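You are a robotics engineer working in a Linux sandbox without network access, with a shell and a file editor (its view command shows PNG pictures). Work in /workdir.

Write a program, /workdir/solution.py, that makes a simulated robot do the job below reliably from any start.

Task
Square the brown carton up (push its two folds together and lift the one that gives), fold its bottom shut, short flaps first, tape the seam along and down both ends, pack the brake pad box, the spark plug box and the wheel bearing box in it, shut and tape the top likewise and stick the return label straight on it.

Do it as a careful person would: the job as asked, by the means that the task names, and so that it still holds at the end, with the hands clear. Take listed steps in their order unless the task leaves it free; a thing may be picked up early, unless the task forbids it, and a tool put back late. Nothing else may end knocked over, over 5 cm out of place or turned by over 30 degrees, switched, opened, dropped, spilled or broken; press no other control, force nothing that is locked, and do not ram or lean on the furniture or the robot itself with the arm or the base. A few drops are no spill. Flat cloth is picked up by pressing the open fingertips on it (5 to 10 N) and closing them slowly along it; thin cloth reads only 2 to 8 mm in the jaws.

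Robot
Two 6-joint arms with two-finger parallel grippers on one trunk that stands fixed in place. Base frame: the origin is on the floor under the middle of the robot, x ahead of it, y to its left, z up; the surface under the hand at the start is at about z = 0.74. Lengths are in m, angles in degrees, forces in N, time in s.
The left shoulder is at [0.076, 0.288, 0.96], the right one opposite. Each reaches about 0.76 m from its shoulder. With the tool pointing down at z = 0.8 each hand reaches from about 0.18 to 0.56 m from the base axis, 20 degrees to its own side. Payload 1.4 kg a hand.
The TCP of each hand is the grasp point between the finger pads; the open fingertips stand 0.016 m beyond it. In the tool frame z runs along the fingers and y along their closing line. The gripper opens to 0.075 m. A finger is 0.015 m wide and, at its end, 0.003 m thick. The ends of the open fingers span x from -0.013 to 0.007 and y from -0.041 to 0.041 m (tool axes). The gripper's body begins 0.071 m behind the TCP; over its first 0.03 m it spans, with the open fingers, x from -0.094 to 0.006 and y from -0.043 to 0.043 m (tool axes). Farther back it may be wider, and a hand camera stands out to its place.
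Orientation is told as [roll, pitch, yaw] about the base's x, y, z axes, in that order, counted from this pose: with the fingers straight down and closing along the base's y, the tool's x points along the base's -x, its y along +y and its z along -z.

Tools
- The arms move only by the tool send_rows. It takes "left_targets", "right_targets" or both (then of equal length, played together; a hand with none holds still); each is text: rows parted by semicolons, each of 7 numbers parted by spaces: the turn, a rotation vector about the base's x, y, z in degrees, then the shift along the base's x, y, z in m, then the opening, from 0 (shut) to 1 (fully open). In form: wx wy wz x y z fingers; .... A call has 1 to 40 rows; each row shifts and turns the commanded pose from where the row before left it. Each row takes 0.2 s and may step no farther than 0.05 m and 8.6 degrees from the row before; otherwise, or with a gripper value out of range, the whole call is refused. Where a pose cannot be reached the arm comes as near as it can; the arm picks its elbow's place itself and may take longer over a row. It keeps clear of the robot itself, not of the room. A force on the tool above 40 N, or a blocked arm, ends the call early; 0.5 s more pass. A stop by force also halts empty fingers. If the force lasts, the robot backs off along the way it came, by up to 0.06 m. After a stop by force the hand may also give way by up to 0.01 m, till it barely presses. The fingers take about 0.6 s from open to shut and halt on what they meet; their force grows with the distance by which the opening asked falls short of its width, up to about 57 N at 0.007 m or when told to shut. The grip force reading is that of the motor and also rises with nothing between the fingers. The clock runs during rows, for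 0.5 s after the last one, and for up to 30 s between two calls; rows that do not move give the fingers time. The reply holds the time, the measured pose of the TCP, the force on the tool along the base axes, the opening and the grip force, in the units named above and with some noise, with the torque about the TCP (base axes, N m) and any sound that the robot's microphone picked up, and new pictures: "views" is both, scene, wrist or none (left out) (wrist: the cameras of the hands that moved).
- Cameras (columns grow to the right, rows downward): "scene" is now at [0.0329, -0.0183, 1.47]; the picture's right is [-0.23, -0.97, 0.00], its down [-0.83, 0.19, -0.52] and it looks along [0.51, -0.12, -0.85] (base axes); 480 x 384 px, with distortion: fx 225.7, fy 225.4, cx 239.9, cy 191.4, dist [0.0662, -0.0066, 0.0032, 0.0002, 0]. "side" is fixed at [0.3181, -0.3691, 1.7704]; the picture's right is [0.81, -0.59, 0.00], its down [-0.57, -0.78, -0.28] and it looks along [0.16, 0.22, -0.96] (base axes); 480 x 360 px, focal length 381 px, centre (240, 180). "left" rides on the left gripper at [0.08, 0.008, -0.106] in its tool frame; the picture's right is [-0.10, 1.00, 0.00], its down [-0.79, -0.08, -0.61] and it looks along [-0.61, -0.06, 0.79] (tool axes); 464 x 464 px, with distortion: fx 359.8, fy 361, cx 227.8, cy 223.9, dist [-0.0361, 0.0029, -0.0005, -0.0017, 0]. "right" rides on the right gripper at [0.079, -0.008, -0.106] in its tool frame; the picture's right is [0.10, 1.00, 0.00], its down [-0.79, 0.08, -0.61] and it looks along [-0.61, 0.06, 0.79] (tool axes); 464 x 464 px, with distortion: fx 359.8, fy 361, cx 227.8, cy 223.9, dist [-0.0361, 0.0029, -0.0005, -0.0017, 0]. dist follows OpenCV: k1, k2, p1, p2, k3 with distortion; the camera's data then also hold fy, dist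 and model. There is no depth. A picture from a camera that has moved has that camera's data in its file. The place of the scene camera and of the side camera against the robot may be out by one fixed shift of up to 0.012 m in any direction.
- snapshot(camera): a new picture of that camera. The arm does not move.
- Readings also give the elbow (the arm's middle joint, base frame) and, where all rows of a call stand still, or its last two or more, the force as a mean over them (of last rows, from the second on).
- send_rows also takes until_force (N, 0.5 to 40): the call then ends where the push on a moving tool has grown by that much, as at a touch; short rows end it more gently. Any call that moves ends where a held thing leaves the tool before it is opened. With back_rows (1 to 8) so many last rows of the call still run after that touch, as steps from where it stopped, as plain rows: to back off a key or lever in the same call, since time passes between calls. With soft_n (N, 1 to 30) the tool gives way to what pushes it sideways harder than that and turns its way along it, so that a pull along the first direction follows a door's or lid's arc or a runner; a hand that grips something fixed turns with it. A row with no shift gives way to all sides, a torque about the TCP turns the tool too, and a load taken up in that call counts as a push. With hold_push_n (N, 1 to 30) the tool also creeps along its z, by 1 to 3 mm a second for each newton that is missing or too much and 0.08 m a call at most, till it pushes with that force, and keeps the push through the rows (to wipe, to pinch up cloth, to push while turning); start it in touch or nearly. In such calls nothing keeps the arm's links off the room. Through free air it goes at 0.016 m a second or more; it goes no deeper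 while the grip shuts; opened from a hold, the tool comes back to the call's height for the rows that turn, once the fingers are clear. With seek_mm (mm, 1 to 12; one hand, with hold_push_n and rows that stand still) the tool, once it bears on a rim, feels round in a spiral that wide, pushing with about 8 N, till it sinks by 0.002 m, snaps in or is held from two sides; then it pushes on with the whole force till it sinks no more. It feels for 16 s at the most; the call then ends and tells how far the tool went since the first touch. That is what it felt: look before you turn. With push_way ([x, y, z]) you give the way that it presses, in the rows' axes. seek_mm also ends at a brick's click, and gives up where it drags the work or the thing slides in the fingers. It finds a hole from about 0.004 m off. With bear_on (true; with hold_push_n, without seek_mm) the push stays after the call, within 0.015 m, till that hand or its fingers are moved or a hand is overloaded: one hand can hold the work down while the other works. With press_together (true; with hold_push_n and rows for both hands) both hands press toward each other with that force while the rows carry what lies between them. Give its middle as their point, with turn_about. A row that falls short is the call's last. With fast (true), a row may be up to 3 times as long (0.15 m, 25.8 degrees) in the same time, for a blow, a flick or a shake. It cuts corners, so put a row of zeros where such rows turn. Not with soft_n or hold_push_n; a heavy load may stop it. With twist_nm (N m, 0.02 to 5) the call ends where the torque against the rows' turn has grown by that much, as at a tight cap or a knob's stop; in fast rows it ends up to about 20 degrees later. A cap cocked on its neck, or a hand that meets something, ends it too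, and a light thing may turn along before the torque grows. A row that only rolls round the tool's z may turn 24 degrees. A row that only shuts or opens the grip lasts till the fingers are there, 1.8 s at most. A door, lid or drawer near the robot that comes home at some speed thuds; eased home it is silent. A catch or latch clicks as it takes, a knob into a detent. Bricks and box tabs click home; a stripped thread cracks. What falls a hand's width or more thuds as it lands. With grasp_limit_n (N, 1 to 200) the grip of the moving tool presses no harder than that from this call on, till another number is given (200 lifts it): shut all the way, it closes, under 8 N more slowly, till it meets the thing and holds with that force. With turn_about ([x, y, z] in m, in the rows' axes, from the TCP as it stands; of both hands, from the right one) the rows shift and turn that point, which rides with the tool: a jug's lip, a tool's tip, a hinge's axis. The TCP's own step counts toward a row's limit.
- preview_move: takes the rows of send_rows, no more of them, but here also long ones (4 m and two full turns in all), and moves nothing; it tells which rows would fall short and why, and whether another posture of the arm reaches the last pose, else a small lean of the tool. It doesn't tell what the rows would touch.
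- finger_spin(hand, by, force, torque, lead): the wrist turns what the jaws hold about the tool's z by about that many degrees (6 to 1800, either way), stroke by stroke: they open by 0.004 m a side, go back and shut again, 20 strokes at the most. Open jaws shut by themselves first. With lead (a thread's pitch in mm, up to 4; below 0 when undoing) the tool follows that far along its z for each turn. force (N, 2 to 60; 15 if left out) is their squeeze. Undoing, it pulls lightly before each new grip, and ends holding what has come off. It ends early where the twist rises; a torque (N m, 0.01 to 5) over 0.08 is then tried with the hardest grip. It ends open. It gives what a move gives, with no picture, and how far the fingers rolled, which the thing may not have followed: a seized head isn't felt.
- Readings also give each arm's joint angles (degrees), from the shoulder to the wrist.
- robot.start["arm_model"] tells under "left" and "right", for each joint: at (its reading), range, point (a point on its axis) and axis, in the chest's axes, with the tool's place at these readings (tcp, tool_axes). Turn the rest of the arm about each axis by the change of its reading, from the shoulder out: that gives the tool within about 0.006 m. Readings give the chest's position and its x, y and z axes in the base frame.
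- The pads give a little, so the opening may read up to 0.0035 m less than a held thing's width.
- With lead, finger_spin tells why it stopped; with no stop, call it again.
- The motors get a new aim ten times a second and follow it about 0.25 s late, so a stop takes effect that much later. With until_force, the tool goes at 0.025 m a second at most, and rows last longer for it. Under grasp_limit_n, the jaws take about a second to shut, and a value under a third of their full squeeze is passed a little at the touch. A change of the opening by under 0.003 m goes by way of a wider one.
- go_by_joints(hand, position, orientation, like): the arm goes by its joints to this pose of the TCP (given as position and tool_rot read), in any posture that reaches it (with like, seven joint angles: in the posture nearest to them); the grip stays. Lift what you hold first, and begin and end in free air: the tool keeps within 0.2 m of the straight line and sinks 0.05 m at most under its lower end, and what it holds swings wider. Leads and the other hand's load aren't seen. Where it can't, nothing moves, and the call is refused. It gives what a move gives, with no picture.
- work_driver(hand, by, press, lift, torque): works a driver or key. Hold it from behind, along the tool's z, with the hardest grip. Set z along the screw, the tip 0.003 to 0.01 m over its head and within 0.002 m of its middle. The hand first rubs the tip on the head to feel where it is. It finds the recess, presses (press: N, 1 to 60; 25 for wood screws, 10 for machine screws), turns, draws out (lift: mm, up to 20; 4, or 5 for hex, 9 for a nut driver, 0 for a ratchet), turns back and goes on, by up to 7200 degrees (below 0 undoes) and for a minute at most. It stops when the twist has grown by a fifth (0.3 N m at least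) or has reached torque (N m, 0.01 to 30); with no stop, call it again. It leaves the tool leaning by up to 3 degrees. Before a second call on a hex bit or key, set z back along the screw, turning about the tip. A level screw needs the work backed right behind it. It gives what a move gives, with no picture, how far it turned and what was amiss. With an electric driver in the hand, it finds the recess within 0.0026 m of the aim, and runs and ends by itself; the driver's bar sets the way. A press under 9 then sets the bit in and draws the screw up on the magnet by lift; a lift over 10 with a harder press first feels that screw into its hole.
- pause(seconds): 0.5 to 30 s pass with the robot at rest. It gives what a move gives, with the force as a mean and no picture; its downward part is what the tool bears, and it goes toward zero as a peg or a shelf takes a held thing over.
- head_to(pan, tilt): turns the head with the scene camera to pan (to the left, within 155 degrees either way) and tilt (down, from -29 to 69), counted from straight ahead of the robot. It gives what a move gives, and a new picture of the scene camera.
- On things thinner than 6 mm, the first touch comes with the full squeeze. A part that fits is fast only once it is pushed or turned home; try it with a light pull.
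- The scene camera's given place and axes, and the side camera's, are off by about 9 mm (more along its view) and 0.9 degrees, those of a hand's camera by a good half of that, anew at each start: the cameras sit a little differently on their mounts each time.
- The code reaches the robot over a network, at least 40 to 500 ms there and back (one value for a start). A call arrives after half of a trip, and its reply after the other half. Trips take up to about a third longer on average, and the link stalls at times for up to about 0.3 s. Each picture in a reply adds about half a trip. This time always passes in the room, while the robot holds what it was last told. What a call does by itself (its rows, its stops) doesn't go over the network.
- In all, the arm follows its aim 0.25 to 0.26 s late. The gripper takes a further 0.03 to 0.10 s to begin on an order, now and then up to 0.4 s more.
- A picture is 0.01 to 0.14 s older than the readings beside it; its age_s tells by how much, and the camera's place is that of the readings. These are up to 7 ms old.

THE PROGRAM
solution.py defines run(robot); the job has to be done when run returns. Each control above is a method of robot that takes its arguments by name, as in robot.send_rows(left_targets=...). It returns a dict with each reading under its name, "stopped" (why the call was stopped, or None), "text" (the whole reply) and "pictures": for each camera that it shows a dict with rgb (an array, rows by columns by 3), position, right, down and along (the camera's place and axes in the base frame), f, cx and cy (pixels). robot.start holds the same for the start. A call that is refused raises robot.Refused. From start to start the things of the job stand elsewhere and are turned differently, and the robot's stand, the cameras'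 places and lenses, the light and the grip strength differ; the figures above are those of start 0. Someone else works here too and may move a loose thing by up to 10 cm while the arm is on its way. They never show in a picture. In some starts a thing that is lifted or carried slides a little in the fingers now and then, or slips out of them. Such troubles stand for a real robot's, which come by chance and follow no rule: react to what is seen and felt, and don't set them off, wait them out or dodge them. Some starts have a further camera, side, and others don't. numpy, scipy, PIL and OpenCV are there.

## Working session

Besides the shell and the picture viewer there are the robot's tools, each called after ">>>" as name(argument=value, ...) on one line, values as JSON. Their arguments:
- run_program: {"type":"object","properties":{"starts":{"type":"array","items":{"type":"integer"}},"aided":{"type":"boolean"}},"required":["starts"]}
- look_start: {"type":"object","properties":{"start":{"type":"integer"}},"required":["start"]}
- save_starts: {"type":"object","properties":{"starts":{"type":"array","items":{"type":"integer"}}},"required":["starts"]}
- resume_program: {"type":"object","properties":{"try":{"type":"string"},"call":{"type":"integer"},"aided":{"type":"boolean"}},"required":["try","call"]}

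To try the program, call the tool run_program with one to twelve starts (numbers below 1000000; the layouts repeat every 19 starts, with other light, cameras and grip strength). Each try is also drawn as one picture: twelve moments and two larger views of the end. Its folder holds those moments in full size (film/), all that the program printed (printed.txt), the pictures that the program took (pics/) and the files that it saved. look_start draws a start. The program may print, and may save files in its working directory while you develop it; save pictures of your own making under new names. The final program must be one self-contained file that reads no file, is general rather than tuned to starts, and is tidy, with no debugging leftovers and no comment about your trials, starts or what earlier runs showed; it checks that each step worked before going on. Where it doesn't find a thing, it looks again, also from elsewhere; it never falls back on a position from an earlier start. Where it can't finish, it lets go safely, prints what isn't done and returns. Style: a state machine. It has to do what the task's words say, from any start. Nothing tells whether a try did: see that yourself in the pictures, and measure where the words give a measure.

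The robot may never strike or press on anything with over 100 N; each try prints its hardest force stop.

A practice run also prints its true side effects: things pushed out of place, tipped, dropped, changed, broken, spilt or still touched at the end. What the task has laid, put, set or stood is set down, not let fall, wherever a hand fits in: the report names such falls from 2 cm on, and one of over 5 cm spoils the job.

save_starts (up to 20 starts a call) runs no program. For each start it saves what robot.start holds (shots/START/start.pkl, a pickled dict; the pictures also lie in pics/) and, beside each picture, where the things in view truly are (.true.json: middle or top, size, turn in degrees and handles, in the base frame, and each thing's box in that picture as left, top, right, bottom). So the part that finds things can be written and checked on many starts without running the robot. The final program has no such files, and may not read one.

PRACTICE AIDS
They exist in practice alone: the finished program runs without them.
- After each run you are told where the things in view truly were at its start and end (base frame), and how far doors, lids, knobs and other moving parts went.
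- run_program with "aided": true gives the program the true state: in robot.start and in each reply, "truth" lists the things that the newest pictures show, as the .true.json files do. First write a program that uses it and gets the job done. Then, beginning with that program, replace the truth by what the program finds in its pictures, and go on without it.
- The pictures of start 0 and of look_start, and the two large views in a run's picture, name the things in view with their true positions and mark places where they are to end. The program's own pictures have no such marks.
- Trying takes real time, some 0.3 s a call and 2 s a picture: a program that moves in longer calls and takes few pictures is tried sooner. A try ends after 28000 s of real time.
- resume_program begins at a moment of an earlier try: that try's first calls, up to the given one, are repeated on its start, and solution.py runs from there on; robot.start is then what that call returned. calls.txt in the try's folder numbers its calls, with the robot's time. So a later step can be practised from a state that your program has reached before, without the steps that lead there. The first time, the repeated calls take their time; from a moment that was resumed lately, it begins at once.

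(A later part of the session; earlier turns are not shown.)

View /workdir/v/a.png

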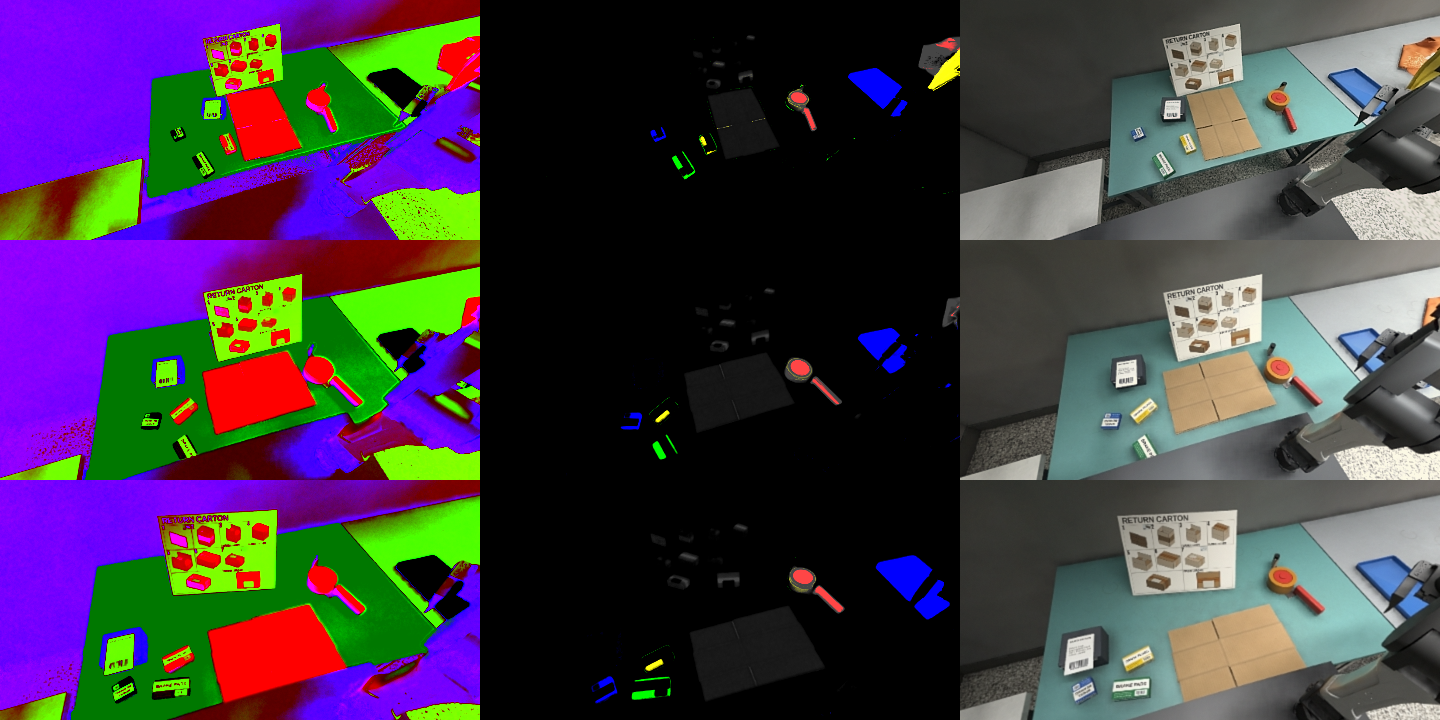

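```bash
cd /workdir && wc -l src/*.py && cat src/a_geo.py
```

```text
  203 src/a_geo.py
  237 src/b_body.py
  145 src/c_model.py
  206 src/d_view.py
  579 src/e_job.py
 1370 total
import math
import re
from collections import namedtuple

import cv2
import numpy as np
from scipy.optimize import least_squares
from scipy.spatial.transform import Rotation

X, Y, Z = np.eye(3)
HANDS = ('left', 'right')
SIDE = {'left': 1, 'right': -1}
OTHER = {'left': 'right', 'right': 'left'}
DOWN = np.diag([-1.0, 1.0, -1.0])
TIP = 0.016


# ---------------------------------------------------------------- geometry

def vec(*values):
    return np.array(values, float)


def unit(v):
    return v / np.linalg.norm(v, axis=-1, keepdims=True)


def turn(degrees):
    """The rotation matrix of a rotation vector given in degrees."""
    return Rotation.from_rotvec(np.radians(degrees)).as_matrix()


def turn_of(R):
    return np.degrees(Rotation.from_matrix(R).as_rotvec())


def yawed(degrees):
    return turn(degrees * Z)


def heading(v):
    return math.degrees(math.atan2(v[1], v[0]))


def wrap(degrees, period=360.0):
    return (degrees + period / 2) % period - period / 2


def tool(roll, pitch, yaw):
    """The tool's axes (as columns) for an orientation as the robot tells it."""
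    return Rotation.from_euler('xyz', [roll, pitch, yaw], degrees=True).as_matrix() @ DOWN


def behind(tip, R):
    """The TCP that puts the fingertips at tip."""
    return tip - TIP * R[..., 2]


def compose(a, b):
    return a[0] + a[1] @ b[0], a[1] @ b[1]


def invert(a):
    return -a[1].T @ a[0], a[1].T


Block = namedtuple('Block', 'centre axes half')


def distance_to(points, block):
    """Signed distance of points from a block."""
    d = np.abs((points - block.centre) @ block.axes) - block.half
    return np.linalg.norm(np.maximum(d, 0), axis=-1) + np.minimum(d.max(-1), 0)


def outline(block):
    """Eighty points round a block's middle plane."""
    k = np.linspace(-1, 1, 20)
    rim = np.vstack([np.c_[k, 0 * k + s, 0 * k] for s in (1, -1)] + [np.c_[0 * k + s, k, 0 * k] for s in (1, -1)])
    return block.centre + (rim * block.half) @ block.axes.T


def block_spheres(half):
    return np.array([(*((half - 0.012) * (i, j, k)), 0.015) for i in (-1, 0, 1) for j in (-1, 1) for k in (-1, 1)])


# ---------------------------------------------------------------- the arms

def hand_spheres(opening):
    """Spheres (x, y, z, radius) that cover the gripper, in tool axes. The fingertips come first."""
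    gap = 0.0375 * opening
    finger = [(-0.007, 0.001, 0.012, 0.004), (0.002, 0.001, 0.012, 0.004), (-0.017, 0.003, -0.002, 0.005),
              (0.001, 0.003, -0.002, 0.005), (-0.032, 0.005, -0.018, 0.007), (-0.016, 0.005, -0.018, 0.007),
              (0.0, 0.006, -0.018, 0.007), (-0.048, 0.008, -0.035, 0.009), (-0.025, 0.009, -0.035, 0.01),
              (-0.003, 0.011, -0.035, 0.011), (-0.072, 0.016, -0.058, 0.014), (-0.04, 0.018, -0.057, 0.016),
              (-0.007, 0.02, -0.057, 0.016)]
    spheres = [(x, s * (gap + y), z, r) for x, y, z, r in finger for s in (1, -1)]
    spheres += [(x, y, -0.083, 0.016) for x in (-0.08, -0.044, -0.008) for y in (-0.029, 0, 0.029)]
    spheres += [(-0.044, 0, z, 0.034) for z in (-0.11, -0.14, -0.17)]
    spheres += [(x, 0, -0.117, 0.009) for x in (0.005, 0.02, 0.035, 0.05, 0.065)] + [(0.087, 0, -0.113, 0.021)]
    return np.array(spheres)


class Arm:
    """Closed-form kinematics of one arm, derived from the model that the robot gives.

    Angles (radians): heading, lean of the upper arm, elbow, wrist pitch, wrist swing and wrist roll.
    """
    JOINTS = [0, 1, 3, 4, 5, 6]
    STIFFNESS = vec(80, 80, 80, 12, 12, 12)
    MOST_LEAD = 0.047

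    def __init__(self, model, chest):
        at, span, point, axis = (np.array(model[k], float)[self.JOINTS] for k in ('at', 'range', 'point', 'axis'))
        point, tcp, R = point + chest, np.array(model['tcp']) + chest, np.array(model['tool_axes']).T
        reach = np.linalg.lstsq(np.column_stack([R[:, 2], -axis[4]]), point[4] - point[5], rcond=None)[0][0]
        wrist = point[5] + reach * R[:, 2]
        self.base = vec(point[0][0], point[0][1], point[1][2])
        self.offset = np.linalg.norm(point[1] - self.base)
        self.links = np.linalg.norm([point[2] - point[1], point[3] - point[2], wrist - point[3]], axis=1)
        self.wrist = R.T @ (wrist - tcp)
        q = self.angles(tcp, R)[0]
        sense = np.sign((self.chain(q)[3] * axis).sum(1))
        self.limits = np.sort(q[:, None] + sense[:, None] * np.radians(span - at[:, None]), axis=1)

    def angles(self, p, R):
        """The joint angles for TCP poses, and the length that the arm has to spare there."""
        w = p + R @ self.wrist - self.base
        yaw = np.arctan2(w[..., 1], w[..., 0])
        out = np.stack([np.cos(yaw), np.sin(yaw), 0 * yaw], -1)
        z = R[..., 2]
        swing = np.arcsin(np.clip((z * np.cross(Z, out)).sum(-1), -1, 1))
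        pitch = np.arctan2((z * out).sum(-1), -z[..., 2])
        hinge = -out * np.cos(pitch)[..., None] - Z * np.sin(pitch)[..., None]
        roll = np.arctan2((hinge * R[..., 1]).sum(-1), (hinge * R[..., 0]).sum(-1))
        a, b, c = self.links
        r = np.hypot(w[..., 0], w[..., 1]) - self.offset - c * np.sin(pitch)
        h = w[..., 2] + c * np.cos(pitch)
        far = np.hypot(r, h)
        lean = np.arctan2(r, h) - np.arccos(np.clip((a * a + far * far - b * b) / (2 * a * far), -1, 1))
        elbow = np.pi - np.arccos(np.clip((a * a + b * b - far * far) / (2 * a * b), -1, 1))
        return np.stack([yaw, lean, elbow, np.pi - pitch - lean - elbow, swing, roll], -1), a + b - far

    def room(self, p, R):
        """Degrees left to the nearest joint limit; below zero, the pose is out of reach."""
        q, spare = self.angles(p, R)
        to_limit = np.degrees(np.minimum(q - self.limits[:, 0], self.limits[:, 1] - q)).min(-1)
        return np.minimum(np.minimum(to_limit, spare * 1500), 80 - np.degrees(np.abs(q[..., 4])))

    def eased(self, p, R):
        """The nearest pose that keeps off the limits of the wrist and of the reach; it keeps the place if it can."""
        for _ in range(8):
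            q, spare = self.angles(p, R)
            within = np.clip(q, self.limits[:, 0] + 0.04, self.limits[:, 1] - 0.04)
            if spare < 0.004:
                points = self.chain(q)[2]
                p = p + (0.0045 - spare) * unit(points[1] - points[3])
            elif np.abs(q - within).max() > 0.002:
                R = self.chain(within)[1]
            else:
                break
        return self.chain(within)[:2] if spare >= 0.004 else (p, R)

    def chain(self, q):
        """TCP, tool axes, and a point and the axis of each joint."""
        yaw, lean, elbow, bend, swing, roll = (q[..., i, None] for i in range(6))
        out = np.cos(yaw) * X + np.sin(yaw) * Y
        across = np.cross(Z, out)
        pitch = np.pi - bend - lean - elbow
        shoulder = self.base + self.offset * out
        middle = shoulder + self.links[0] * (np.sin(lean) * out + np.cos(lean) * Z)
        end = middle + self.links[1] * (np.sin(lean + elbow) * out + np.cos(lean + elbow) * Z)
        link = np.sin(pitch) * out - np.cos(pitch) * Z
        wrist = end + self.links[2] * link
        z = np.cos(swing) * link + np.sin(swing) * across
        hinge = -np.cos(pitch) * out - np.sin(pitch) * Z
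        x = np.cos(roll) * hinge - np.sin(roll) * np.cross(z, hinge)
        R = np.stack([x, np.cross(z, x), z], -1)
        points = np.stack([self.base + 0 * out, shoulder, middle, end, wrist, wrist], -2)
        return wrist - R @ self.wrist, R, points, np.stack([Z + 0 * out, across, across, across, -hinge, -z], -2)

    def pushing(self, p, R, loads):
        """The command under which the soft arm rests at (p, R) while it exerts these (point, force) loads.

        The loads are scaled down where the command would lead so far that the arm would count as blocked.
        """
        q = self.angles(p, R)[0]
        _, _, points, axes = self.chain(q)
        give = sum(np.cross(axes, at - points) @ force for at, force in loads) / self.STIFFNESS
        lead = np.linalg.norm(self.chain(q + give)[0] - p) - 0.0036 * np.linalg.norm(sum(force for _, force in loads))
        return self.chain(q + give * self.MOST_LEAD / max(lead, self.MOST_LEAD))[:2]

    def spheres(self, q, carried):
        """Centres and radii of spheres that cover the arm and what is fixed to its tool."""
        p, R, points, axes = self.chain(q)
        _, shoulder, middle, end, wrist, _ = (points[..., i, :] for i in range(6))
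        top = axes[..., 4, :]
        links = [wrist + 0.04 * top, wrist + 0.07 * top, end + 0.05 * top, end]
        links += [middle + k * (end - middle) for k in (0.8, 0.6, 0.4, 0.2, 0.0)]
        links += [shoulder + k * (middle - shoulder) for k in (0.75, 0.5, 0.25, 0.0)]
        on_tool = p[..., None, :] + carried[:, :3] @ np.swapaxes(R, -1, -2)
        radii = np.r_[carried[:, 3], 0.036, 0.036, 0.032, 0.045, [0.043] * 4, 0.06, [0.045] * 3, 0.06]
        return np.concatenate([on_tool, np.stack(links, -2)], -2), radii
```

```bash
cd /workdir && cat src/b_body.py
```

```text
class Trouble(Exception):
    """A step did not work."""


class NoWay(Trouble):
    """No collision-free way was found."""


TABLE = 0.74
FIXTURES = [Block(vec(0.5, 0, TABLE - 0.2), np.eye(3), vec(1, 2, 0.2)),
            Block(vec(-0.04, 0, 0.7), np.eye(3), vec(0.2, 0.42, 0.2)),
            Block(vec(-0.04, 0, 1.2), np.eye(3), vec(0.06, 0.05, 0.3))]


class Body:
    """The robot's calls, the commanded poses that persist between them, and moves that keep clear of things."""

    def __init__(self, robot):
        self.robot = robot
        self.reading = robot.start
        self.arms = {h: Arm(robot.start['arm_model'][h], np.array(robot.start['chest position'])) for h in HANDS}
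        self.aim = {h: self.pose(h) for h in HANDS}
        self.opening = {h: 1.0 for h in HANDS}
        self.load = {h: np.zeros((0, 4)) for h in HANDS}
        self.random = np.random.default_rng(0)

    def call(self, name, **arguments):
        try:
            reply = getattr(self.robot, name)(**arguments)
        except self.robot.Refused as refusal:
            raise Trouble('a call was refused: %s' % refusal)
        self.reading = {**self.reading, **reply}
        return reply

    def pose(self, h):
        return np.array(self.reading[h + '_position']), tool(*self.reading[h + '_tool_rot'])

    def force(self, h):
        return np.array(self.reading[h + '_ft_force'])

    def width(self, h):
        return self.reading[h + '_opening']

    def follow(self, paths, step=0.04, swing=8.0, rest=0, **options):
        """Send the hands through lists of poses, side by side. A third entry in a pose sets the opening."""
        paths = {h: [path] if isinstance(path, tuple) else list(path) for h, path in paths.items()}
        rows, aims = {h: [] for h in paths}, {h: [] for h in paths}
        now, opening = dict(self.aim), dict(self.opening)
        for i in range(max(map(len, paths.values()))):
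            goals = {h: path[min(i, len(path) - 1)] for h, path in paths.items()}
            goals = {h: self.arms[h].eased(*goal[:2]) + goal[2:] for h, goal in goals.items()}
            moves = {h: (turn_of(goals[h][1] @ now[h][1].T), goals[h][0] - now[h][0]) for h in paths}
            count = max(1, *(math.ceil(max(np.linalg.norm(w) / swing, np.linalg.norm(d) / step)) for w, d in moves.values()))
            for h, (w, d) in moves.items():
                opening[h] = goals[h][2] if len(goals[h]) > 2 else opening[h]
                rows[h] += [np.r_[w / count, d / count, opening[h]]] * count
                aims[h] += [(now[h][0] + d * k / count, turn(w * k / count) @ now[h][1]) for k in range(1, count + 1)]
                now[h] = goals[h][:2]
        for h in paths:
            rows[h] += [np.r_[np.zeros(6), opening[h]]] * rest
            aims[h] += aims[h][-1:] * rest
        total = len(next(iter(rows.values())))
        for first in range(0, total, 40):
            last = min(first + 40, total)
            text = {h + '_targets': ';'.join(' '.join('%.6f' % v for v in row) for row in rows[h][first:last]) for h in paths}
            reply = self.call('send_rows', views='none', **text, **options)
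            shortfalls = re.findall(r'short by ([\d.]+) m and ([\d.]+) degrees', reply['text'])
            cut_short = reply['stopped'] or any(float(far) > 0.005 or float(angle) > 5 for far, angle in shortfalls)
            for h in paths:
                self.aim[h] = self.pose(h) if cut_short else aims[h][last - 1]
                self.opening[h] = rows[h][last - 1][6]
            if cut_short:
                raise Trouble('a move was cut short: %s' % (reply['stopped'] or 'out of reach'))

    def track(self, ways, limit=15.0, gain=0.8, loads=None, **options):
        """Follow poses one by one, adding to each command what the soft arms lagged behind the one before."""
        lag = {h: np.zeros(6) for h in ways[0]} if loads is None else loads
        for way in ways:
            goal = {h: self.arms[h].angles(*way[h][:2])[0] for h in way}
            self.follow({h: (*self.arms[h].chain(goal[h] + lag[h])[:2], *way[h][2:]) for h in way}, **options)
            for h in way:
                lag[h] = lag[h] + gain * (goal[h] - self.arms[h].angles(*self.pose(h))[0])
                lag[h] *= min(1.0, limit / max(np.linalg.norm(self.force(h)), 1.0))
        return lag

    def lags(self, poses, distance):
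        return any(np.linalg.norm(self.pose(h)[0] - pose[0]) > distance for h, pose in poses.items())

    def grip(self, h, opening, **options):
        self.follow({h: (*self.aim[h], opening)}, **options)

    def shift(self, moves, **options):
        self.follow({h: (self.aim[h][0] + d, self.aim[h][1]) for h, d in moves.items()}, **options)

    def hold(self, h, grasp, spheres):
        """Note that a hand holds a thing: the tool's pose and covering spheres, both in the thing's axes."""
        origin, axes = invert(grasp)
        self.load[h] = np.c_[origin + spheres[:, :3] @ axes.T, spheres[:, 3]]

    def cover(self, h, opening=None):
        return np.vstack([hand_spheres(self.opening[h] if opening is None else opening), self.load[h]])

    def gaps(self, h, q, blocks, opening=None, other=None):
        """For joint angles q, each sphere's gap to the blocks and to the other arm, and the spheres' centres."""
        centres, radii = self.arms[h].spheres(q, self.cover(h, opening))
        gap = np.min([distance_to(centres, block) for block in blocks + FIXTURES], axis=0)
        gap[..., -2:] = 1.0
        if other is not False:
            arm = self.arms[OTHER[h]]
            spots, sizes = arm.spheres(arm.angles(*(other or self.pose(OTHER[h])))[0], self.cover(OTHER[h]))
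            large = sizes > 0.0135
            large[:2] = True
            square = (centres ** 2).sum(-1)[..., None] + (spots[large] ** 2).sum(-1) - 2 * centres @ spots[large].T
            gap = np.minimum(gap, (np.sqrt(np.maximum(square, 0)) - sizes[large]).min(-1) - 0.01)
        return gap - radii, centres

    def route(self, h, start, goal, blocks, margin=0.025):
        """Joint angles along a way from start to goal that keeps off the blocks."""
        arm = self.arms[h]
        ends = np.array([arm.angles(*start)[0], arm.angles(*goal)[0]])
        end_gaps, end_centres = self.gaps(h, ends, blocks)
        low, high = np.minimum(arm.limits[:, 0] + 0.1, ends.min(0)), np.maximum(arm.limits[:, 1] - 0.1, ends.max(0))
        low[2], low[4], high[4] = min(0.4, ends[:, 2].min()), min(-1.3, ends[:, 4].min()), max(1.3, ends[:, 4].max())

        def ways(vias, count):
            knots = np.concatenate([np.tile(ends[0], (len(vias), 1, 1)), vias, np.tile(ends[1], (len(vias), 1, 1))], 1)
            k = np.arange(1, count + 1)[:, None] / count
            return np.concatenate([knots[:, i, None] * (1 - k) + knots[:, i + 1, None] * k for i in range(3)], 1)

        def rate(vias, count=9):
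            q = ways(vias, count)
            gap, centres = self.gaps(h, q, blocks)
            near = [end_gaps[i] + 0.25 * np.linalg.norm(centres - end_centres[i], axis=-1) for i in (0, 1)]
            lack = np.maximum(np.minimum(margin, np.minimum(*near)) - gap, 0).max(-1)
            length = np.linalg.norm(np.diff(q, axis=1, prepend=np.tile(ends[0], (len(q), 1, 1))) * [1, 1, 1, .5, .5, .3], axis=-1)
            return length.sum(1) + 150 * lack.max(1) + 300 * lack.mean(1), lack.max(1)

        straight = ends[0] + vec(1 / 3, 2 / 3)[:, None] * (ends[1] - ends[0])
        best = straight
        if rate(best[None], 16)[1][0] > 0.003:
            lifts = [vec(0, -a, -b, 0, 0, 0) for a in (0.1, 0.3, 0.6) for b in (-0.3, 0, 0.25, 0.5)]
            pool = np.array([base + lift for base in (straight, ends) for lift in lifts] + [straight])
            for spread in (0.4, 0.3, 0.2, 0.15, 0.1, 0.07, 0.05, 0.03):
                pool = np.clip(pool, low, high)
                elite = pool[np.argsort(rate(pool)[0])[:4]]
                best = elite[0]
                if spread < 0.15 and rate(best[None], 16)[1][0] < 0.003:
                    break
                noise = self.random.normal(0, spread, (36, 2, 6)) * (self.random.random((36, 2, 6)) < 0.5)
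                pool = np.concatenate([elite, np.repeat(elite, 9, 0) + noise])
            if rate(best[None], 16)[1][0] > 0.7 * margin:
                raise NoWay('no free way for the %s hand' % h)
        return np.vstack([ends[0], ways(best[None], 30)[0]])

    def travel(self, h, goal, blocks, step=0.045, swing=8.0):
        """Take one hand to a pose through free air."""
        p, R = self.arms[h].chain(self.route(h, self.aim[h], goal[:2], blocks))[:2]
        cost = np.maximum(np.linalg.norm(np.diff(p, axis=0), axis=1) / step,
                          np.linalg.norm(turn_of(R[1:] @ R[:-1].transpose(0, 2, 1)), axis=1) / swing)
        marks, spent = [], 0
        for i, c in enumerate(cost):
            if spent + c > 1:
                marks.append(i)
                spent = 0
            spent += c
        self.follow({h: [(p[i], R[i]) for i in marks] + [goal]}, step=step * 1.02, swing=swing * 1.02)

    def climb(self, h, pose, blocks, height, opening):
        """Poses that lead up out of a narrow place, each with the most room that is to be had near the one below."""
        arm, way = self.arms[h], [pose]
        while way[-1][0][2] < height:
            change = np.zeros(6)
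            for spread in (1, 0.6, 0.3, 0.15):
                trials = np.vstack([change, change + self.random.normal(0, spread, (100, 6)) * (1, 1, 0, 1, 1, 1)])
                p, R = way[-1][0] + 0.03 * Z + 0.008 * trials[:, :3], turn(4 * trials[:, 3:]) @ way[-1][1]
                gap = self.gaps(h, arm.angles(p, R)[0], blocks, opening, False)[0].min(-1)
                merit = np.minimum(gap, 0.025) + 0.003 * np.minimum(arm.room(p, R) - 6, 0) - 0.001 * (trials ** 2).sum(1)
                change = trials[np.argmax(merit)]
            way.append((p[np.argmax(merit)], R[np.argmax(merit)]))
        return way

    def worth(self, h, p, R, scenes, opening=None, others=None, margin=0.015, touching=True):
        """How good each way (first axis) through poses (second axis) is: 1 for ample room, below 0 for none.

        scenes holds the blocks at each pose. Fingers that are touching need less room toward their tips.
        """
        room = self.arms[h].room(p, R).min(-1)
        worth = np.minimum(room / 10, 1.0) - 5 * (room < 2)
        able = np.nonzero(room >= 2)[0]
        for k, blocks in enumerate(scenes if len(able) else []):
            q = self.arms[h].angles(p[able, k], R[able, k])[0]
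            gap = self.gaps(h, q, blocks, opening, others[k] if others else False)[0]
            need = np.full(gap.shape[-1], margin)
            if touching:
                gap[:, :4] = 1.0
                need[4:26] = np.minimum(margin, 0.15 * (TIP - hand_spheres(0)[4:26, 2]))
            worth[able] = np.minimum(worth[able], (gap / need).min(-1))
        return worth

    def bearing(self, h, tip, R, force):
        """The command under which the fingertips rest at tip and exert that force."""
        return self.arms[h].pushing(behind(tip, R), R, [(tip, force)])

    def tip(self, h):
        p, R = self.pose(h)
        return p + TIP * R[:, 2]

    def bring(self, goals, blocks):
        """Take the hands to their poses one after the other, setting the opening first."""
        for order in (list(goals), list(goals)[::-1]):
            try:
                for h in order:
                    if len(goals[h]) > 2 and abs(goals[h][2] - self.opening[h]) > 0.01:
                        self.opening[h] = goals[h][2]
                    if np.linalg.norm(goals[h][0] - self.aim[h][0]) + np.abs(goals[h][1] - self.aim[h][1]).sum() > 1e-3:
                        self.travel(h, goals[h], blocks)
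                return
            except NoWay as trouble:
                failure = trouble
        raise failure


def side_by_side(ways):
    """A list of poses for each hand, from a list of moments that each hold a pose for each hand."""
    return {h: [way[h] for way in ways] for h in ways[0]}


def leaning(toward, tilt, spin=0):
    return leanings([tilt], [toward], [spin])[0]


def leanings(tilts, headings, spins):
    """Tool axes for each tilt from straight down, toward each heading, with each spin about the fingers."""
    grid = np.array(np.meshgrid(headings, tilts, spins, indexing='ij')).reshape(3, -1).T
    return Rotation.from_euler('ZYZ', grid * [1, -1, 1], degrees=True).as_matrix() @ DOWN
```

```bash
cd /workdir && cat src/c_model.py src/d_view.py
```

```text
# ---------------------------------------------------------------- the carton

LENGTH, WIDTH, HEIGHT, FLAP, CARD = 0.24, 0.17, 0.101, 0.085, 0.004


class Carton:
    """The squared carton. Its axes run along the seam, across it, and toward the end that is worked on."""

    def __init__(self, centre, axes, flaps=(0, 0, 0, 0), legs=True):
        self.centre, self.axes, self.flaps, self.legs = centre, axes, list(flaps), legs

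    def at(self, *local):
        return self.centre + self.axes @ vec(*local)

    def hinge(self, i):
        """Middle of a flap's hinge, the way out from its wall, and half its length; 0 and 1 are the short flaps."""
        sign, long = 1 - 2 * (i % 2), i > 1
        out = sign * self.axes[:, int(long)]
        middle = self.centre + out * (WIDTH if long else LENGTH) / 2 + self.axes[:, 2] * (HEIGHT / 2 - (0 if long else CARD))
        return middle, out, (LENGTH if long else WIDTH - 2 * CARD) / 2

    def flap_axes(self, i, angle):
        """The way from hinge to edge of a flap that is folded by angle, and the normal of its outer face."""
        out, up, a = self.hinge(i)[1], self.axes[:, 2], math.radians(angle)
        return up * math.cos(a) - out * math.sin(a), out * math.cos(a) + up * math.sin(a)

    def flap_block(self, i, angle):
        middle, _, half = self.hinge(i)
        along, normal = self.flap_axes(i, angle)
        return Block(middle + along * FLAP / 2, np.column_stack([along, normal, np.cross(along, normal)]), vec(FLAP / 2, CARD / 2, half))

    def trunk(self):
        legs = FLAP if self.legs else 0
        return Block(self.at(0, 0, -legs / 2), self.axes, vec(LENGTH + CARD, WIDTH + CARD, HEIGHT + CARD + legs) / 2)

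    def walls(self):
        _, _, half = self.trunk()
        depth = self.trunk().centre
        return [Block(depth + s * self.axes[:, k] * (half[k] - CARD / 2), self.axes, np.where(np.arange(3) == k, CARD / 2, half))
                for k in (0, 1) for s in (1, -1)]

    def blocks(self, hollow=False, without=()):
        flaps = [self.flap_block(i, a) for i, a in enumerate(self.flaps) if i not in without]
        return flaps + (self.walls() if hollow else [self.trunk()])

    def hull(self):
        """One block round all of it."""
        rise = FLAP * math.cos(math.radians(min(min(self.flaps), 90)))
        centre, axes, half = self.trunk()
        return Block(centre + axes[:, 2] * rise / 2, axes, half + Z * rise / 2)

    def moved(self, centre, axes):
        return Carton(centre, axes, self.flaps, self.legs)

    def settled(self, x, y, axes):
        """The carton with these axes, resting on the table at (x, y)."""
        trial = self.moved(vec(x, y, 0), axes)
        centre, _, half = trial.hull()
        return self.moved(vec(x, y, TABLE - centre[2] + np.abs(axes[2]) @ half), axes)

    def way_to(self, goal, count, lift):
        """Poses on the way to goal that stay that far above the table."""
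        swing, way = turn_of(goal.axes @ self.axes.T), []
        for k in np.linspace(0, 1, count):
            low = self.settled(*(self.centre + k * (goal.centre - self.centre))[:2], turn(k * swing) @ self.axes)
            way.append(low.moved(low.centre + lift * Z, low.axes))
        return [self] + way + [goal]

    def touching(self, i, angle, R, radius, station=0.0):
        """Where the fingertips are when fingers with axes R lie against the outer face of a flap."""
        along, normal = self.flap_axes(i, angle)
        outline = (FINGER_OUTLINE - TIP * Z) @ R.T
        standoff = np.where(radius + outline @ along <= FLAP, CARD / 2 - outline @ normal, -1).max()
        return self.hinge(i)[0] + station * self.axes[:, int(i < 2)] + radius * along + standoff * normal

    def end_on(self, i, tilt):
        """Tool axes that lean in over an end wall, with the jaws across the seam."""
        out = self.hinge(i)[1]
        z = -Z * math.cos(math.radians(tilt)) - out * math.sin(math.radians(tilt))
        y = np.cross(out, Z)
        return np.column_stack([np.cross(y, z), y, z])


def finger_outline():
    """Points along the edges of the shut fingers, in tool axes."""
    z, knots = np.linspace(TIP, -0.06, 26), [-TIP, 0.002, 0.018, 0.035, 0.06]
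    back = np.interp(-z, knots, [-0.010, -0.021, -0.038, -0.056, -0.086])
    thick = np.interp(-z, knots, [0.003, 0.008, 0.013, 0.021, 0.036])
    return np.vstack([np.column_stack([x + 0 * z, s * k * thick, z]) for x, k in ((back, 0.8), (0.006, 1)) for s in (1, -1)])


FINGER_OUTLINE = finger_outline()
Blank = namedtuple('Blank', 'fold axes angle')
Blank.__doc__ = """The carton before it is square: the middle of its left fold on the table, axes with x from the right
fold to the left one, and the angle by which its narrow walls have risen."""


def blank_block(blank):
    lean, rise = WIDTH * math.cos(math.radians(blank.angle)), WIDTH * math.sin(math.radians(blank.angle)) + 0.008
    left, right = max(0, -lean), -LENGTH - max(0, lean)
    return Block(blank.fold + blank.axes @ vec((left + right) / 2, 0, rise / 2), blank.axes, vec(left - right, HEIGHT + 2 * FLAP, rise) / 2)


def blank_plates(blank):
    """The four walls, each with its flaps."""
    rising = blank.axes @ turn(blank.angle * Y)
    low, rise = blank.fold + CARD / 2 * Z, -WIDTH * rising[:, 0]
    along, over = -LENGTH * blank.axes[:, 0], CARD * rising[:, 2] * math.cos(math.radians(blank.angle))
    wide, narrow = vec(LENGTH, HEIGHT + 2 * FLAP + 0.002, CARD) / 2, vec(WIDTH, HEIGHT + 2 * FLAP - 0.006, CARD) / 2
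    return [Block(low + along / 2, blank.axes, wide), Block(low + along + rise / 2, rising, narrow),
            Block(low + over + rise / 2, rising, narrow), Block(low + over + rise + along / 2, blank.axes, wide)]


def nudged(pose, x):
    """A pose shifted by x[0] and x[1] on the table and turned by x[2] degrees."""
    return pose[0] + vec(x[0], x[1], 0), yawed(x[2]) @ pose[1]


# ---------------------------------------------------------------- the tape gun

ROLLER, GUN_MIDDLE, GUN_WEIGHT = vec(0.105, -0.058, 0), vec(-0.0365, -0.0085, 0), 3.6
GUN_SPHERES = np.array([(0.03 * math.cos(a), 0.03 * math.sin(a), 0, 0.033) for a in np.arange(6) * math.pi / 3]
                       + [(0.105, -0.058, w, 0.013) for w in (-0.015, 0.015)] + [(0.07, -0.035, 0, 0.028)]
                       + [(u, -0.0255, 0, 0.017) for u in (-0.12, -0.145, -0.172)])


def gun_blocks(gun):
    """A gun's pose is its hub, and axes with x from the handle to the head and z along the hub."""
    return [Block(gun[0] + gun[1] @ vec(0.03, -0.005, 0), gun[1], vec(0.087, 0.062, 0.029)),
            Block(gun[0] + gun[1] @ vec(-0.125, -0.0255, 0), gun[1], vec(0.063, 0.011, 0.017))]


def gun_grasp(pitch, backward):
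    """The tool's pose in the gun's axes."""
    return vec(-0.09, -0.0255, -0.004), tool(0, -pitch, 0) @ yawed(180 * backward)


def gun_rolling(roller, way, lean):
    """The gun upright on its roller, its handle leaning by that many degrees along the way."""
    along = -Z * math.cos(math.radians(lean)) - way * math.sin(math.radians(lean))
    hub = np.cross(Z, way)
    axes = np.column_stack([along, np.cross(hub, along), hub])
    return roller - axes @ ROLLER, axes


# ---------------------------------------------------------------- pictures

def cube_edges(count):
    """Points along the edges of the cube from -1 to 1, and the axis along which each edge runs."""
    steps = np.linspace(-1, 1, 2 * count + 1)[1::2]
    points = [np.roll((t, a, b), k) for k in range(3) for a in (1, -1) for b in (1, -1) for t in steps]
    return np.array(points), np.repeat(np.eye(3, dtype=bool), 4 * count, axis=0)


CUBE, CUBE_RUN = cube_edges(14)
TEAL = np.float32([100, 141, 137])
Contour = namedtuple('Contour', 'owner local pixel normal rim')
Contour.__doc__ = """Points on the visible edges of blocks; normals point outward, and on the rim the background lies beyond."""


def pierced(origin, rays, blocks):
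    """How far each ray runs, in its own lengths, before it meets one of the blocks."""
    first = np.full(len(rays), np.inf)
    for block in blocks:
        way = rays @ block.axes + 1e-12
        middle, half = (block.centre - origin) @ block.axes / way, block.half / np.abs(way)
        near, far = (middle - half).max(-1), (middle + half).min(-1)
        first = np.where((near < far) & (near > 0), np.minimum(first, near), first)
    return first


def on_blocks(blocks, owner, local):
    centres, axes, halves = (np.array(part)[owner] for part in zip(*blocks))
    return centres + np.einsum('nij,nj->ni', axes, local * halves)


class View:
    """A picture, its camera's pose (axes: right, down, along), and what stood in the way when it was taken."""

    def __init__(self, picture):
        rgb = np.asarray(picture['rgb'], np.float32)
        r, g, b = np.moveaxis(rgb / (rgb.sum(-1, keepdims=True) + 30), -1, 0)
        table = (g - r > 0.06) & (np.abs(g - b) < 0.04)
        self.rgb = rgb * (TEAL / np.median(rgb[table], axis=0) if table.mean() > 0.02 else 1)
        self.focal, self.middle = vec(picture['f'], picture.get('fy', picture['f'])), vec(picture['cx'], picture['cy'])
        self.lens = np.array(picture.get('dist', [0] * 5), float)
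        axes = np.array([picture[k] for k in ('right', 'down', 'along')], float).T
        self.pose = np.array(picture['position'], float), Rotation.from_matrix(axes).as_matrix()
        self.spheres, self.screens = np.zeros((0, 4)), []

    def project(self, points):
        v = (points - self.pose[0]) @ self.pose[1]
        x, y = (np.clip(v[..., k] / np.maximum(v[..., 2], 1e-3), -2, 2) for k in (0, 1))
        r, k = x * x + y * y, self.lens
        gain = 1 + r * (k[0] + r * (k[1] + r * k[4]))
        return np.stack([x * gain + 2 * k[2] * x * y + k[3] * (r + 2 * x * x),
                         y * gain + 2 * k[3] * x * y + k[2] * (r + 2 * y * y)], -1) * self.focal + self.middle

    def rays(self, pixels):
        flat = cv2.undistortPoints(((pixels - self.middle) / self.focal).reshape(-1, 1, 2), np.eye(3), self.lens)
        return np.c_[flat[:, 0], np.ones(len(flat))] @ self.pose[1].T

    def on_level(self, pixels, z):
        rays = self.rays(np.asarray(pixels, float))
        return self.pose[0] + rays * (z - self.pose[0][2]) / rays[:, 2:]

    def sample(self, image, pixels):
        flat = pixels.reshape(-1, pixels.shape[-2], 2).astype(np.float32)
        values = cv2.remap(image, flat[..., 0], flat[..., 1], cv2.INTER_LINEAR, borderMode=cv2.BORDER_REPLICATE)
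        return values.reshape(pixels.shape[:-1] + image.shape[2:])

    def sees(self, points, blocks=()):
        """Whether points lie in the picture, and behind neither the arms, the screens nor these blocks."""
        rays, pixels = points - self.pose[0], self.project(points)
        far = np.linalg.norm(rays, axis=1)
        seen = (np.abs(pixels - self.middle) < self.middle - 4).all(1) & (rays @ self.pose[1][:, 2] > 0.5 * far)
        seen &= pierced(self.pose[0], rays, [*blocks, *self.screens]) > 1 - 0.002 / far
        offsets = self.spheres[:, :3] - self.pose[0]
        depth = (rays / far[:, None]) @ offsets.T
        behind_sphere = ((offsets ** 2).sum(1) - depth ** 2 < self.spheres[:, 3] ** 2) & (depth > 0) & (depth < far[:, None] + self.spheres[:, 3])
        return seen & ~behind_sphere.any(1)

    def contour(self, blocks):
        owner, local, run = [], [], []
        for n, block in enumerate(blocks):
            facing = (CUBE * ((self.pose[0] - block.centre) @ block.axes) > block.half) & ~CUBE_RUN
            keep = (facing.sum(1) == 1) & (CUBE_RUN @ block.half > 0.006)
            owner += [n] * keep.sum()
            local.append(CUBE[keep])
            run.append(CUBE_RUN[keep] @ block.axes.T)
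        owner, local, run = np.array(owner, int), np.vstack(local), np.vstack(run)
        points = on_blocks(blocks, owner, local)
        pixel = self.project(points)
        normal = unit(self.project(points + 0.001 * run) - pixel + 1e-9)[:, ::-1] * (1, -1)
        normal *= np.sign((normal * (pixel - self.project(on_blocks(blocks, owner, 0.9 * local)))).sum(1))[:, None]
        rim = np.isinf(pierced(self.pose[0], self.rays(pixel + 2.5 * normal), blocks))
        seen = self.sees(points, blocks)
        return Contour(*(part[seen] for part in (owner, local, pixel, normal, rim)))

    def drops(self, image, contour, reach):
        """For each point of a contour: how far along its normal the image falls most steeply, and by how much."""
        offsets = np.arange(-reach - 2.5, reach + 2.6, 0.5)
        profile = self.sample(image, contour.pixel[:, None] + offsets[:, None] * contour.normal[:, None])
        fall, offsets = profile[:, :-4] - profile[:, 4:], offsets[2:-2]
        best = 3 + np.argmax((fall * (1 - 0.4 * (offsets / (reach + 1)) ** 2))[:, 3:-3], axis=1)
        around = np.take_along_axis(fall, best[:, None] + np.arange(-3, 4), 1)
        weight = np.maximum(around - 0.5 * around[:, 3:4], 0) + 1e-6
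        return offsets[best] + 0.5 * (weight @ np.arange(-3, 4)) / weight.sum(1), around[:, 3]

    def silhouette(self, blocks):
        mask = np.zeros(self.rgb.shape[:2], np.uint8)
        for block in blocks:
            pixels = self.project(block.centre + (np.sign(CUBE) * block.half) @ block.axes.T)
            cv2.fillConvexPoly(mask, cv2.convexHull(np.round(pixels * 16).astype(np.int32)), 1, shift=4)
        return mask

    def colour(self, name):
        """From 0 to 1, how much each pixel has the colour of that thing. The table serves as the measure of light."""
        r, g, b = np.moveaxis(self.rgb / (self.rgb.sum(-1, keepdims=True) + 30), -1, 0)
        return {'table': lambda: ramp(g - r, 0.04, 0.07) * ramp(np.abs(g - b - 0.01), 0.06, 0.035),
                'card': lambda: ramp(r - b, -0.06, 0.11),
                'tape': lambda: ramp(r - b, 0.2, 0.3),
                'red': lambda: ramp(r - g, 0.2, 0.3),
                'gun': lambda: ramp(r - g, 0.03, 0.14),
                'brake': lambda: ramp(np.minimum(g - b, g - r), 0.04, 0.08),
                'spark': lambda: ramp(np.minimum(g - b - 0.06, 0.35 - 2 * (r - g)), 0.07, 0.15),
                'bearing': lambda: ramp(b - g, 0.02, 0.08),
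                'white': lambda: ramp(self.rgb.min(-1), 125, 165) * ramp(np.abs(r - b), 0.09, 0.05),
                'dark': lambda: ramp(self.rgb.max(-1), 105, 80) * ramp(g - r, 0.07, 0.04)}[name]()

    def search(self, image, place, reach, turns):
        """The best match of the blocks place(x) to a patch in the image, over shifts within reach and these turns: its worth and x."""
        hidden, found = self.hidden(), []
        for degrees in turns:
            blocks = place(vec(0, 0, degrees))
            inside = self.silhouette(blocks)
            left, top, width, height = cv2.boundingRect(inside)
            if width < 3 or height < 3:
                continue
            centre = np.mean([block.centre for block in blocks], axis=0)
            scale = self.focal[0] / np.linalg.norm(centre - self.pose[0])
            rim, far = int(0.012 * scale) + 1, int(reach * scale) + 1
            inside = np.pad(inside[top:top + height, left:left + width], rim).astype(np.float32)
            around = cv2.dilate(inside, np.ones((2 * rim + 1,) * 2)) - inside
            patch = np.pad(np.where(hidden, np.float32(0.5), image), far + rim, constant_values=0.5)
            patch = patch[top:top + height + 2 * (far + rim), left:left + width + 2 * (far + rim)]
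            _, worth, _, spot = cv2.minMaxLoc(cv2.matchTemplate(patch, inside / inside.sum() - around / around.sum(), cv2.TM_CCORR))
            shift = self.on_level([self.project(centre) + spot - far], centre[2])[0] - centre
            found.append((worth, vec(shift[0], shift[1], degrees)))
        return max(found, key=lambda match: match[0], default=(0.0, np.zeros(3)))

    def hidden(self):
        """The pixels that the arms and the screens cover."""
        mask = self.silhouette(self.screens)
        for *centre, radius in self.spheres:
            depth = (centre - self.pose[0]) @ self.pose[1][:, 2]
            if depth > radius + 0.03:
                cv2.circle(mask, tuple(self.project(centre).astype(int).tolist()), int(self.focal[0] * radius / depth), 1, -1)
        return mask > 0


def ramp(values, low, high):
    return np.clip((values - low) / (high - low), 0, 1)


def fit(views, images, build, spread, reaches, slack=0.8, extra=None):
    """The parameters x that lay the rim of the blocks build(x) on the edges in the images, and the share of it that then fits.

    spread holds how far each parameter is expected to lie from zero. build may also move the views.
    """
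    x, spread, share = np.zeros(len(spread)), np.array(spread, float), 0.0
    for reach in reaches:
        blocks, matches, total = build(x), [], 0
        for view, image in zip(views, images):
            contour = view.contour(blocks)
            contour = Contour(*(part[contour.rim] for part in contour))
            total += len(contour.rim)
            if len(contour.rim):
                offset, fall = view.drops(image, contour, reach)
                found = contour._replace(pixel=contour.pixel + offset[:, None] * contour.normal)
                matches.append((view, Contour(*(part[fall > 0.2] for part in found))))
        if sum(len(found.rim) for _, found in matches) < 10:
            return x * 0, 0.0

        def misses(x):
            blocks = build(x)
            return np.concatenate([((view.project(on_blocks(blocks, found.owner, found.local)) - found.pixel) * found.normal).sum(1)
                                   for view, found in matches])

        def residuals(x):
            miss, tolerance = misses(x), max(slack, reach / 4)
            return np.r_[np.sign(miss) * np.sqrt(np.log1p((miss / tolerance) ** 2)) / 2, x / spread, extra(x) if extra else []]

        x = least_squares(residuals, x, x_scale=spread, max_nfev=8, ftol=1e-3).x
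        share = (np.abs(misses(x)) < 2 * slack).sum() / total
    return x, share


def fingertip(views, expected):
    """The pixel of a fingertip's end, from pictures that a hand's camera took of different backgrounds."""
    left, top = np.round(expected).astype(int) - 45
    window = np.percentile([view.rgb[top:top + 100, left:left + 90].max(-1) for view in views], 75, axis=0)
    window = cv2.resize(window, None, fx=4, fy=4, interpolation=cv2.INTER_LINEAR)
    count, labels, stats, _ = cv2.connectedComponentsWithStats((window < 0.62 * np.median(window[:120])).astype(np.uint8))
    fingers = [n for n in range(1, count) if stats[n, 1] > 0 and stats[n, 1] + stats[n, 3] == len(window) and stats[n, 4] > 1000]
    if not fingers:
        return None
    rows, columns = np.nonzero(labels == max(fingers, key=lambda n: stats[n, 3]))
    return vec(columns[rows < rows.min() + 10].mean(), rows.min()) / 4 - 0.4 + (left, top)
```

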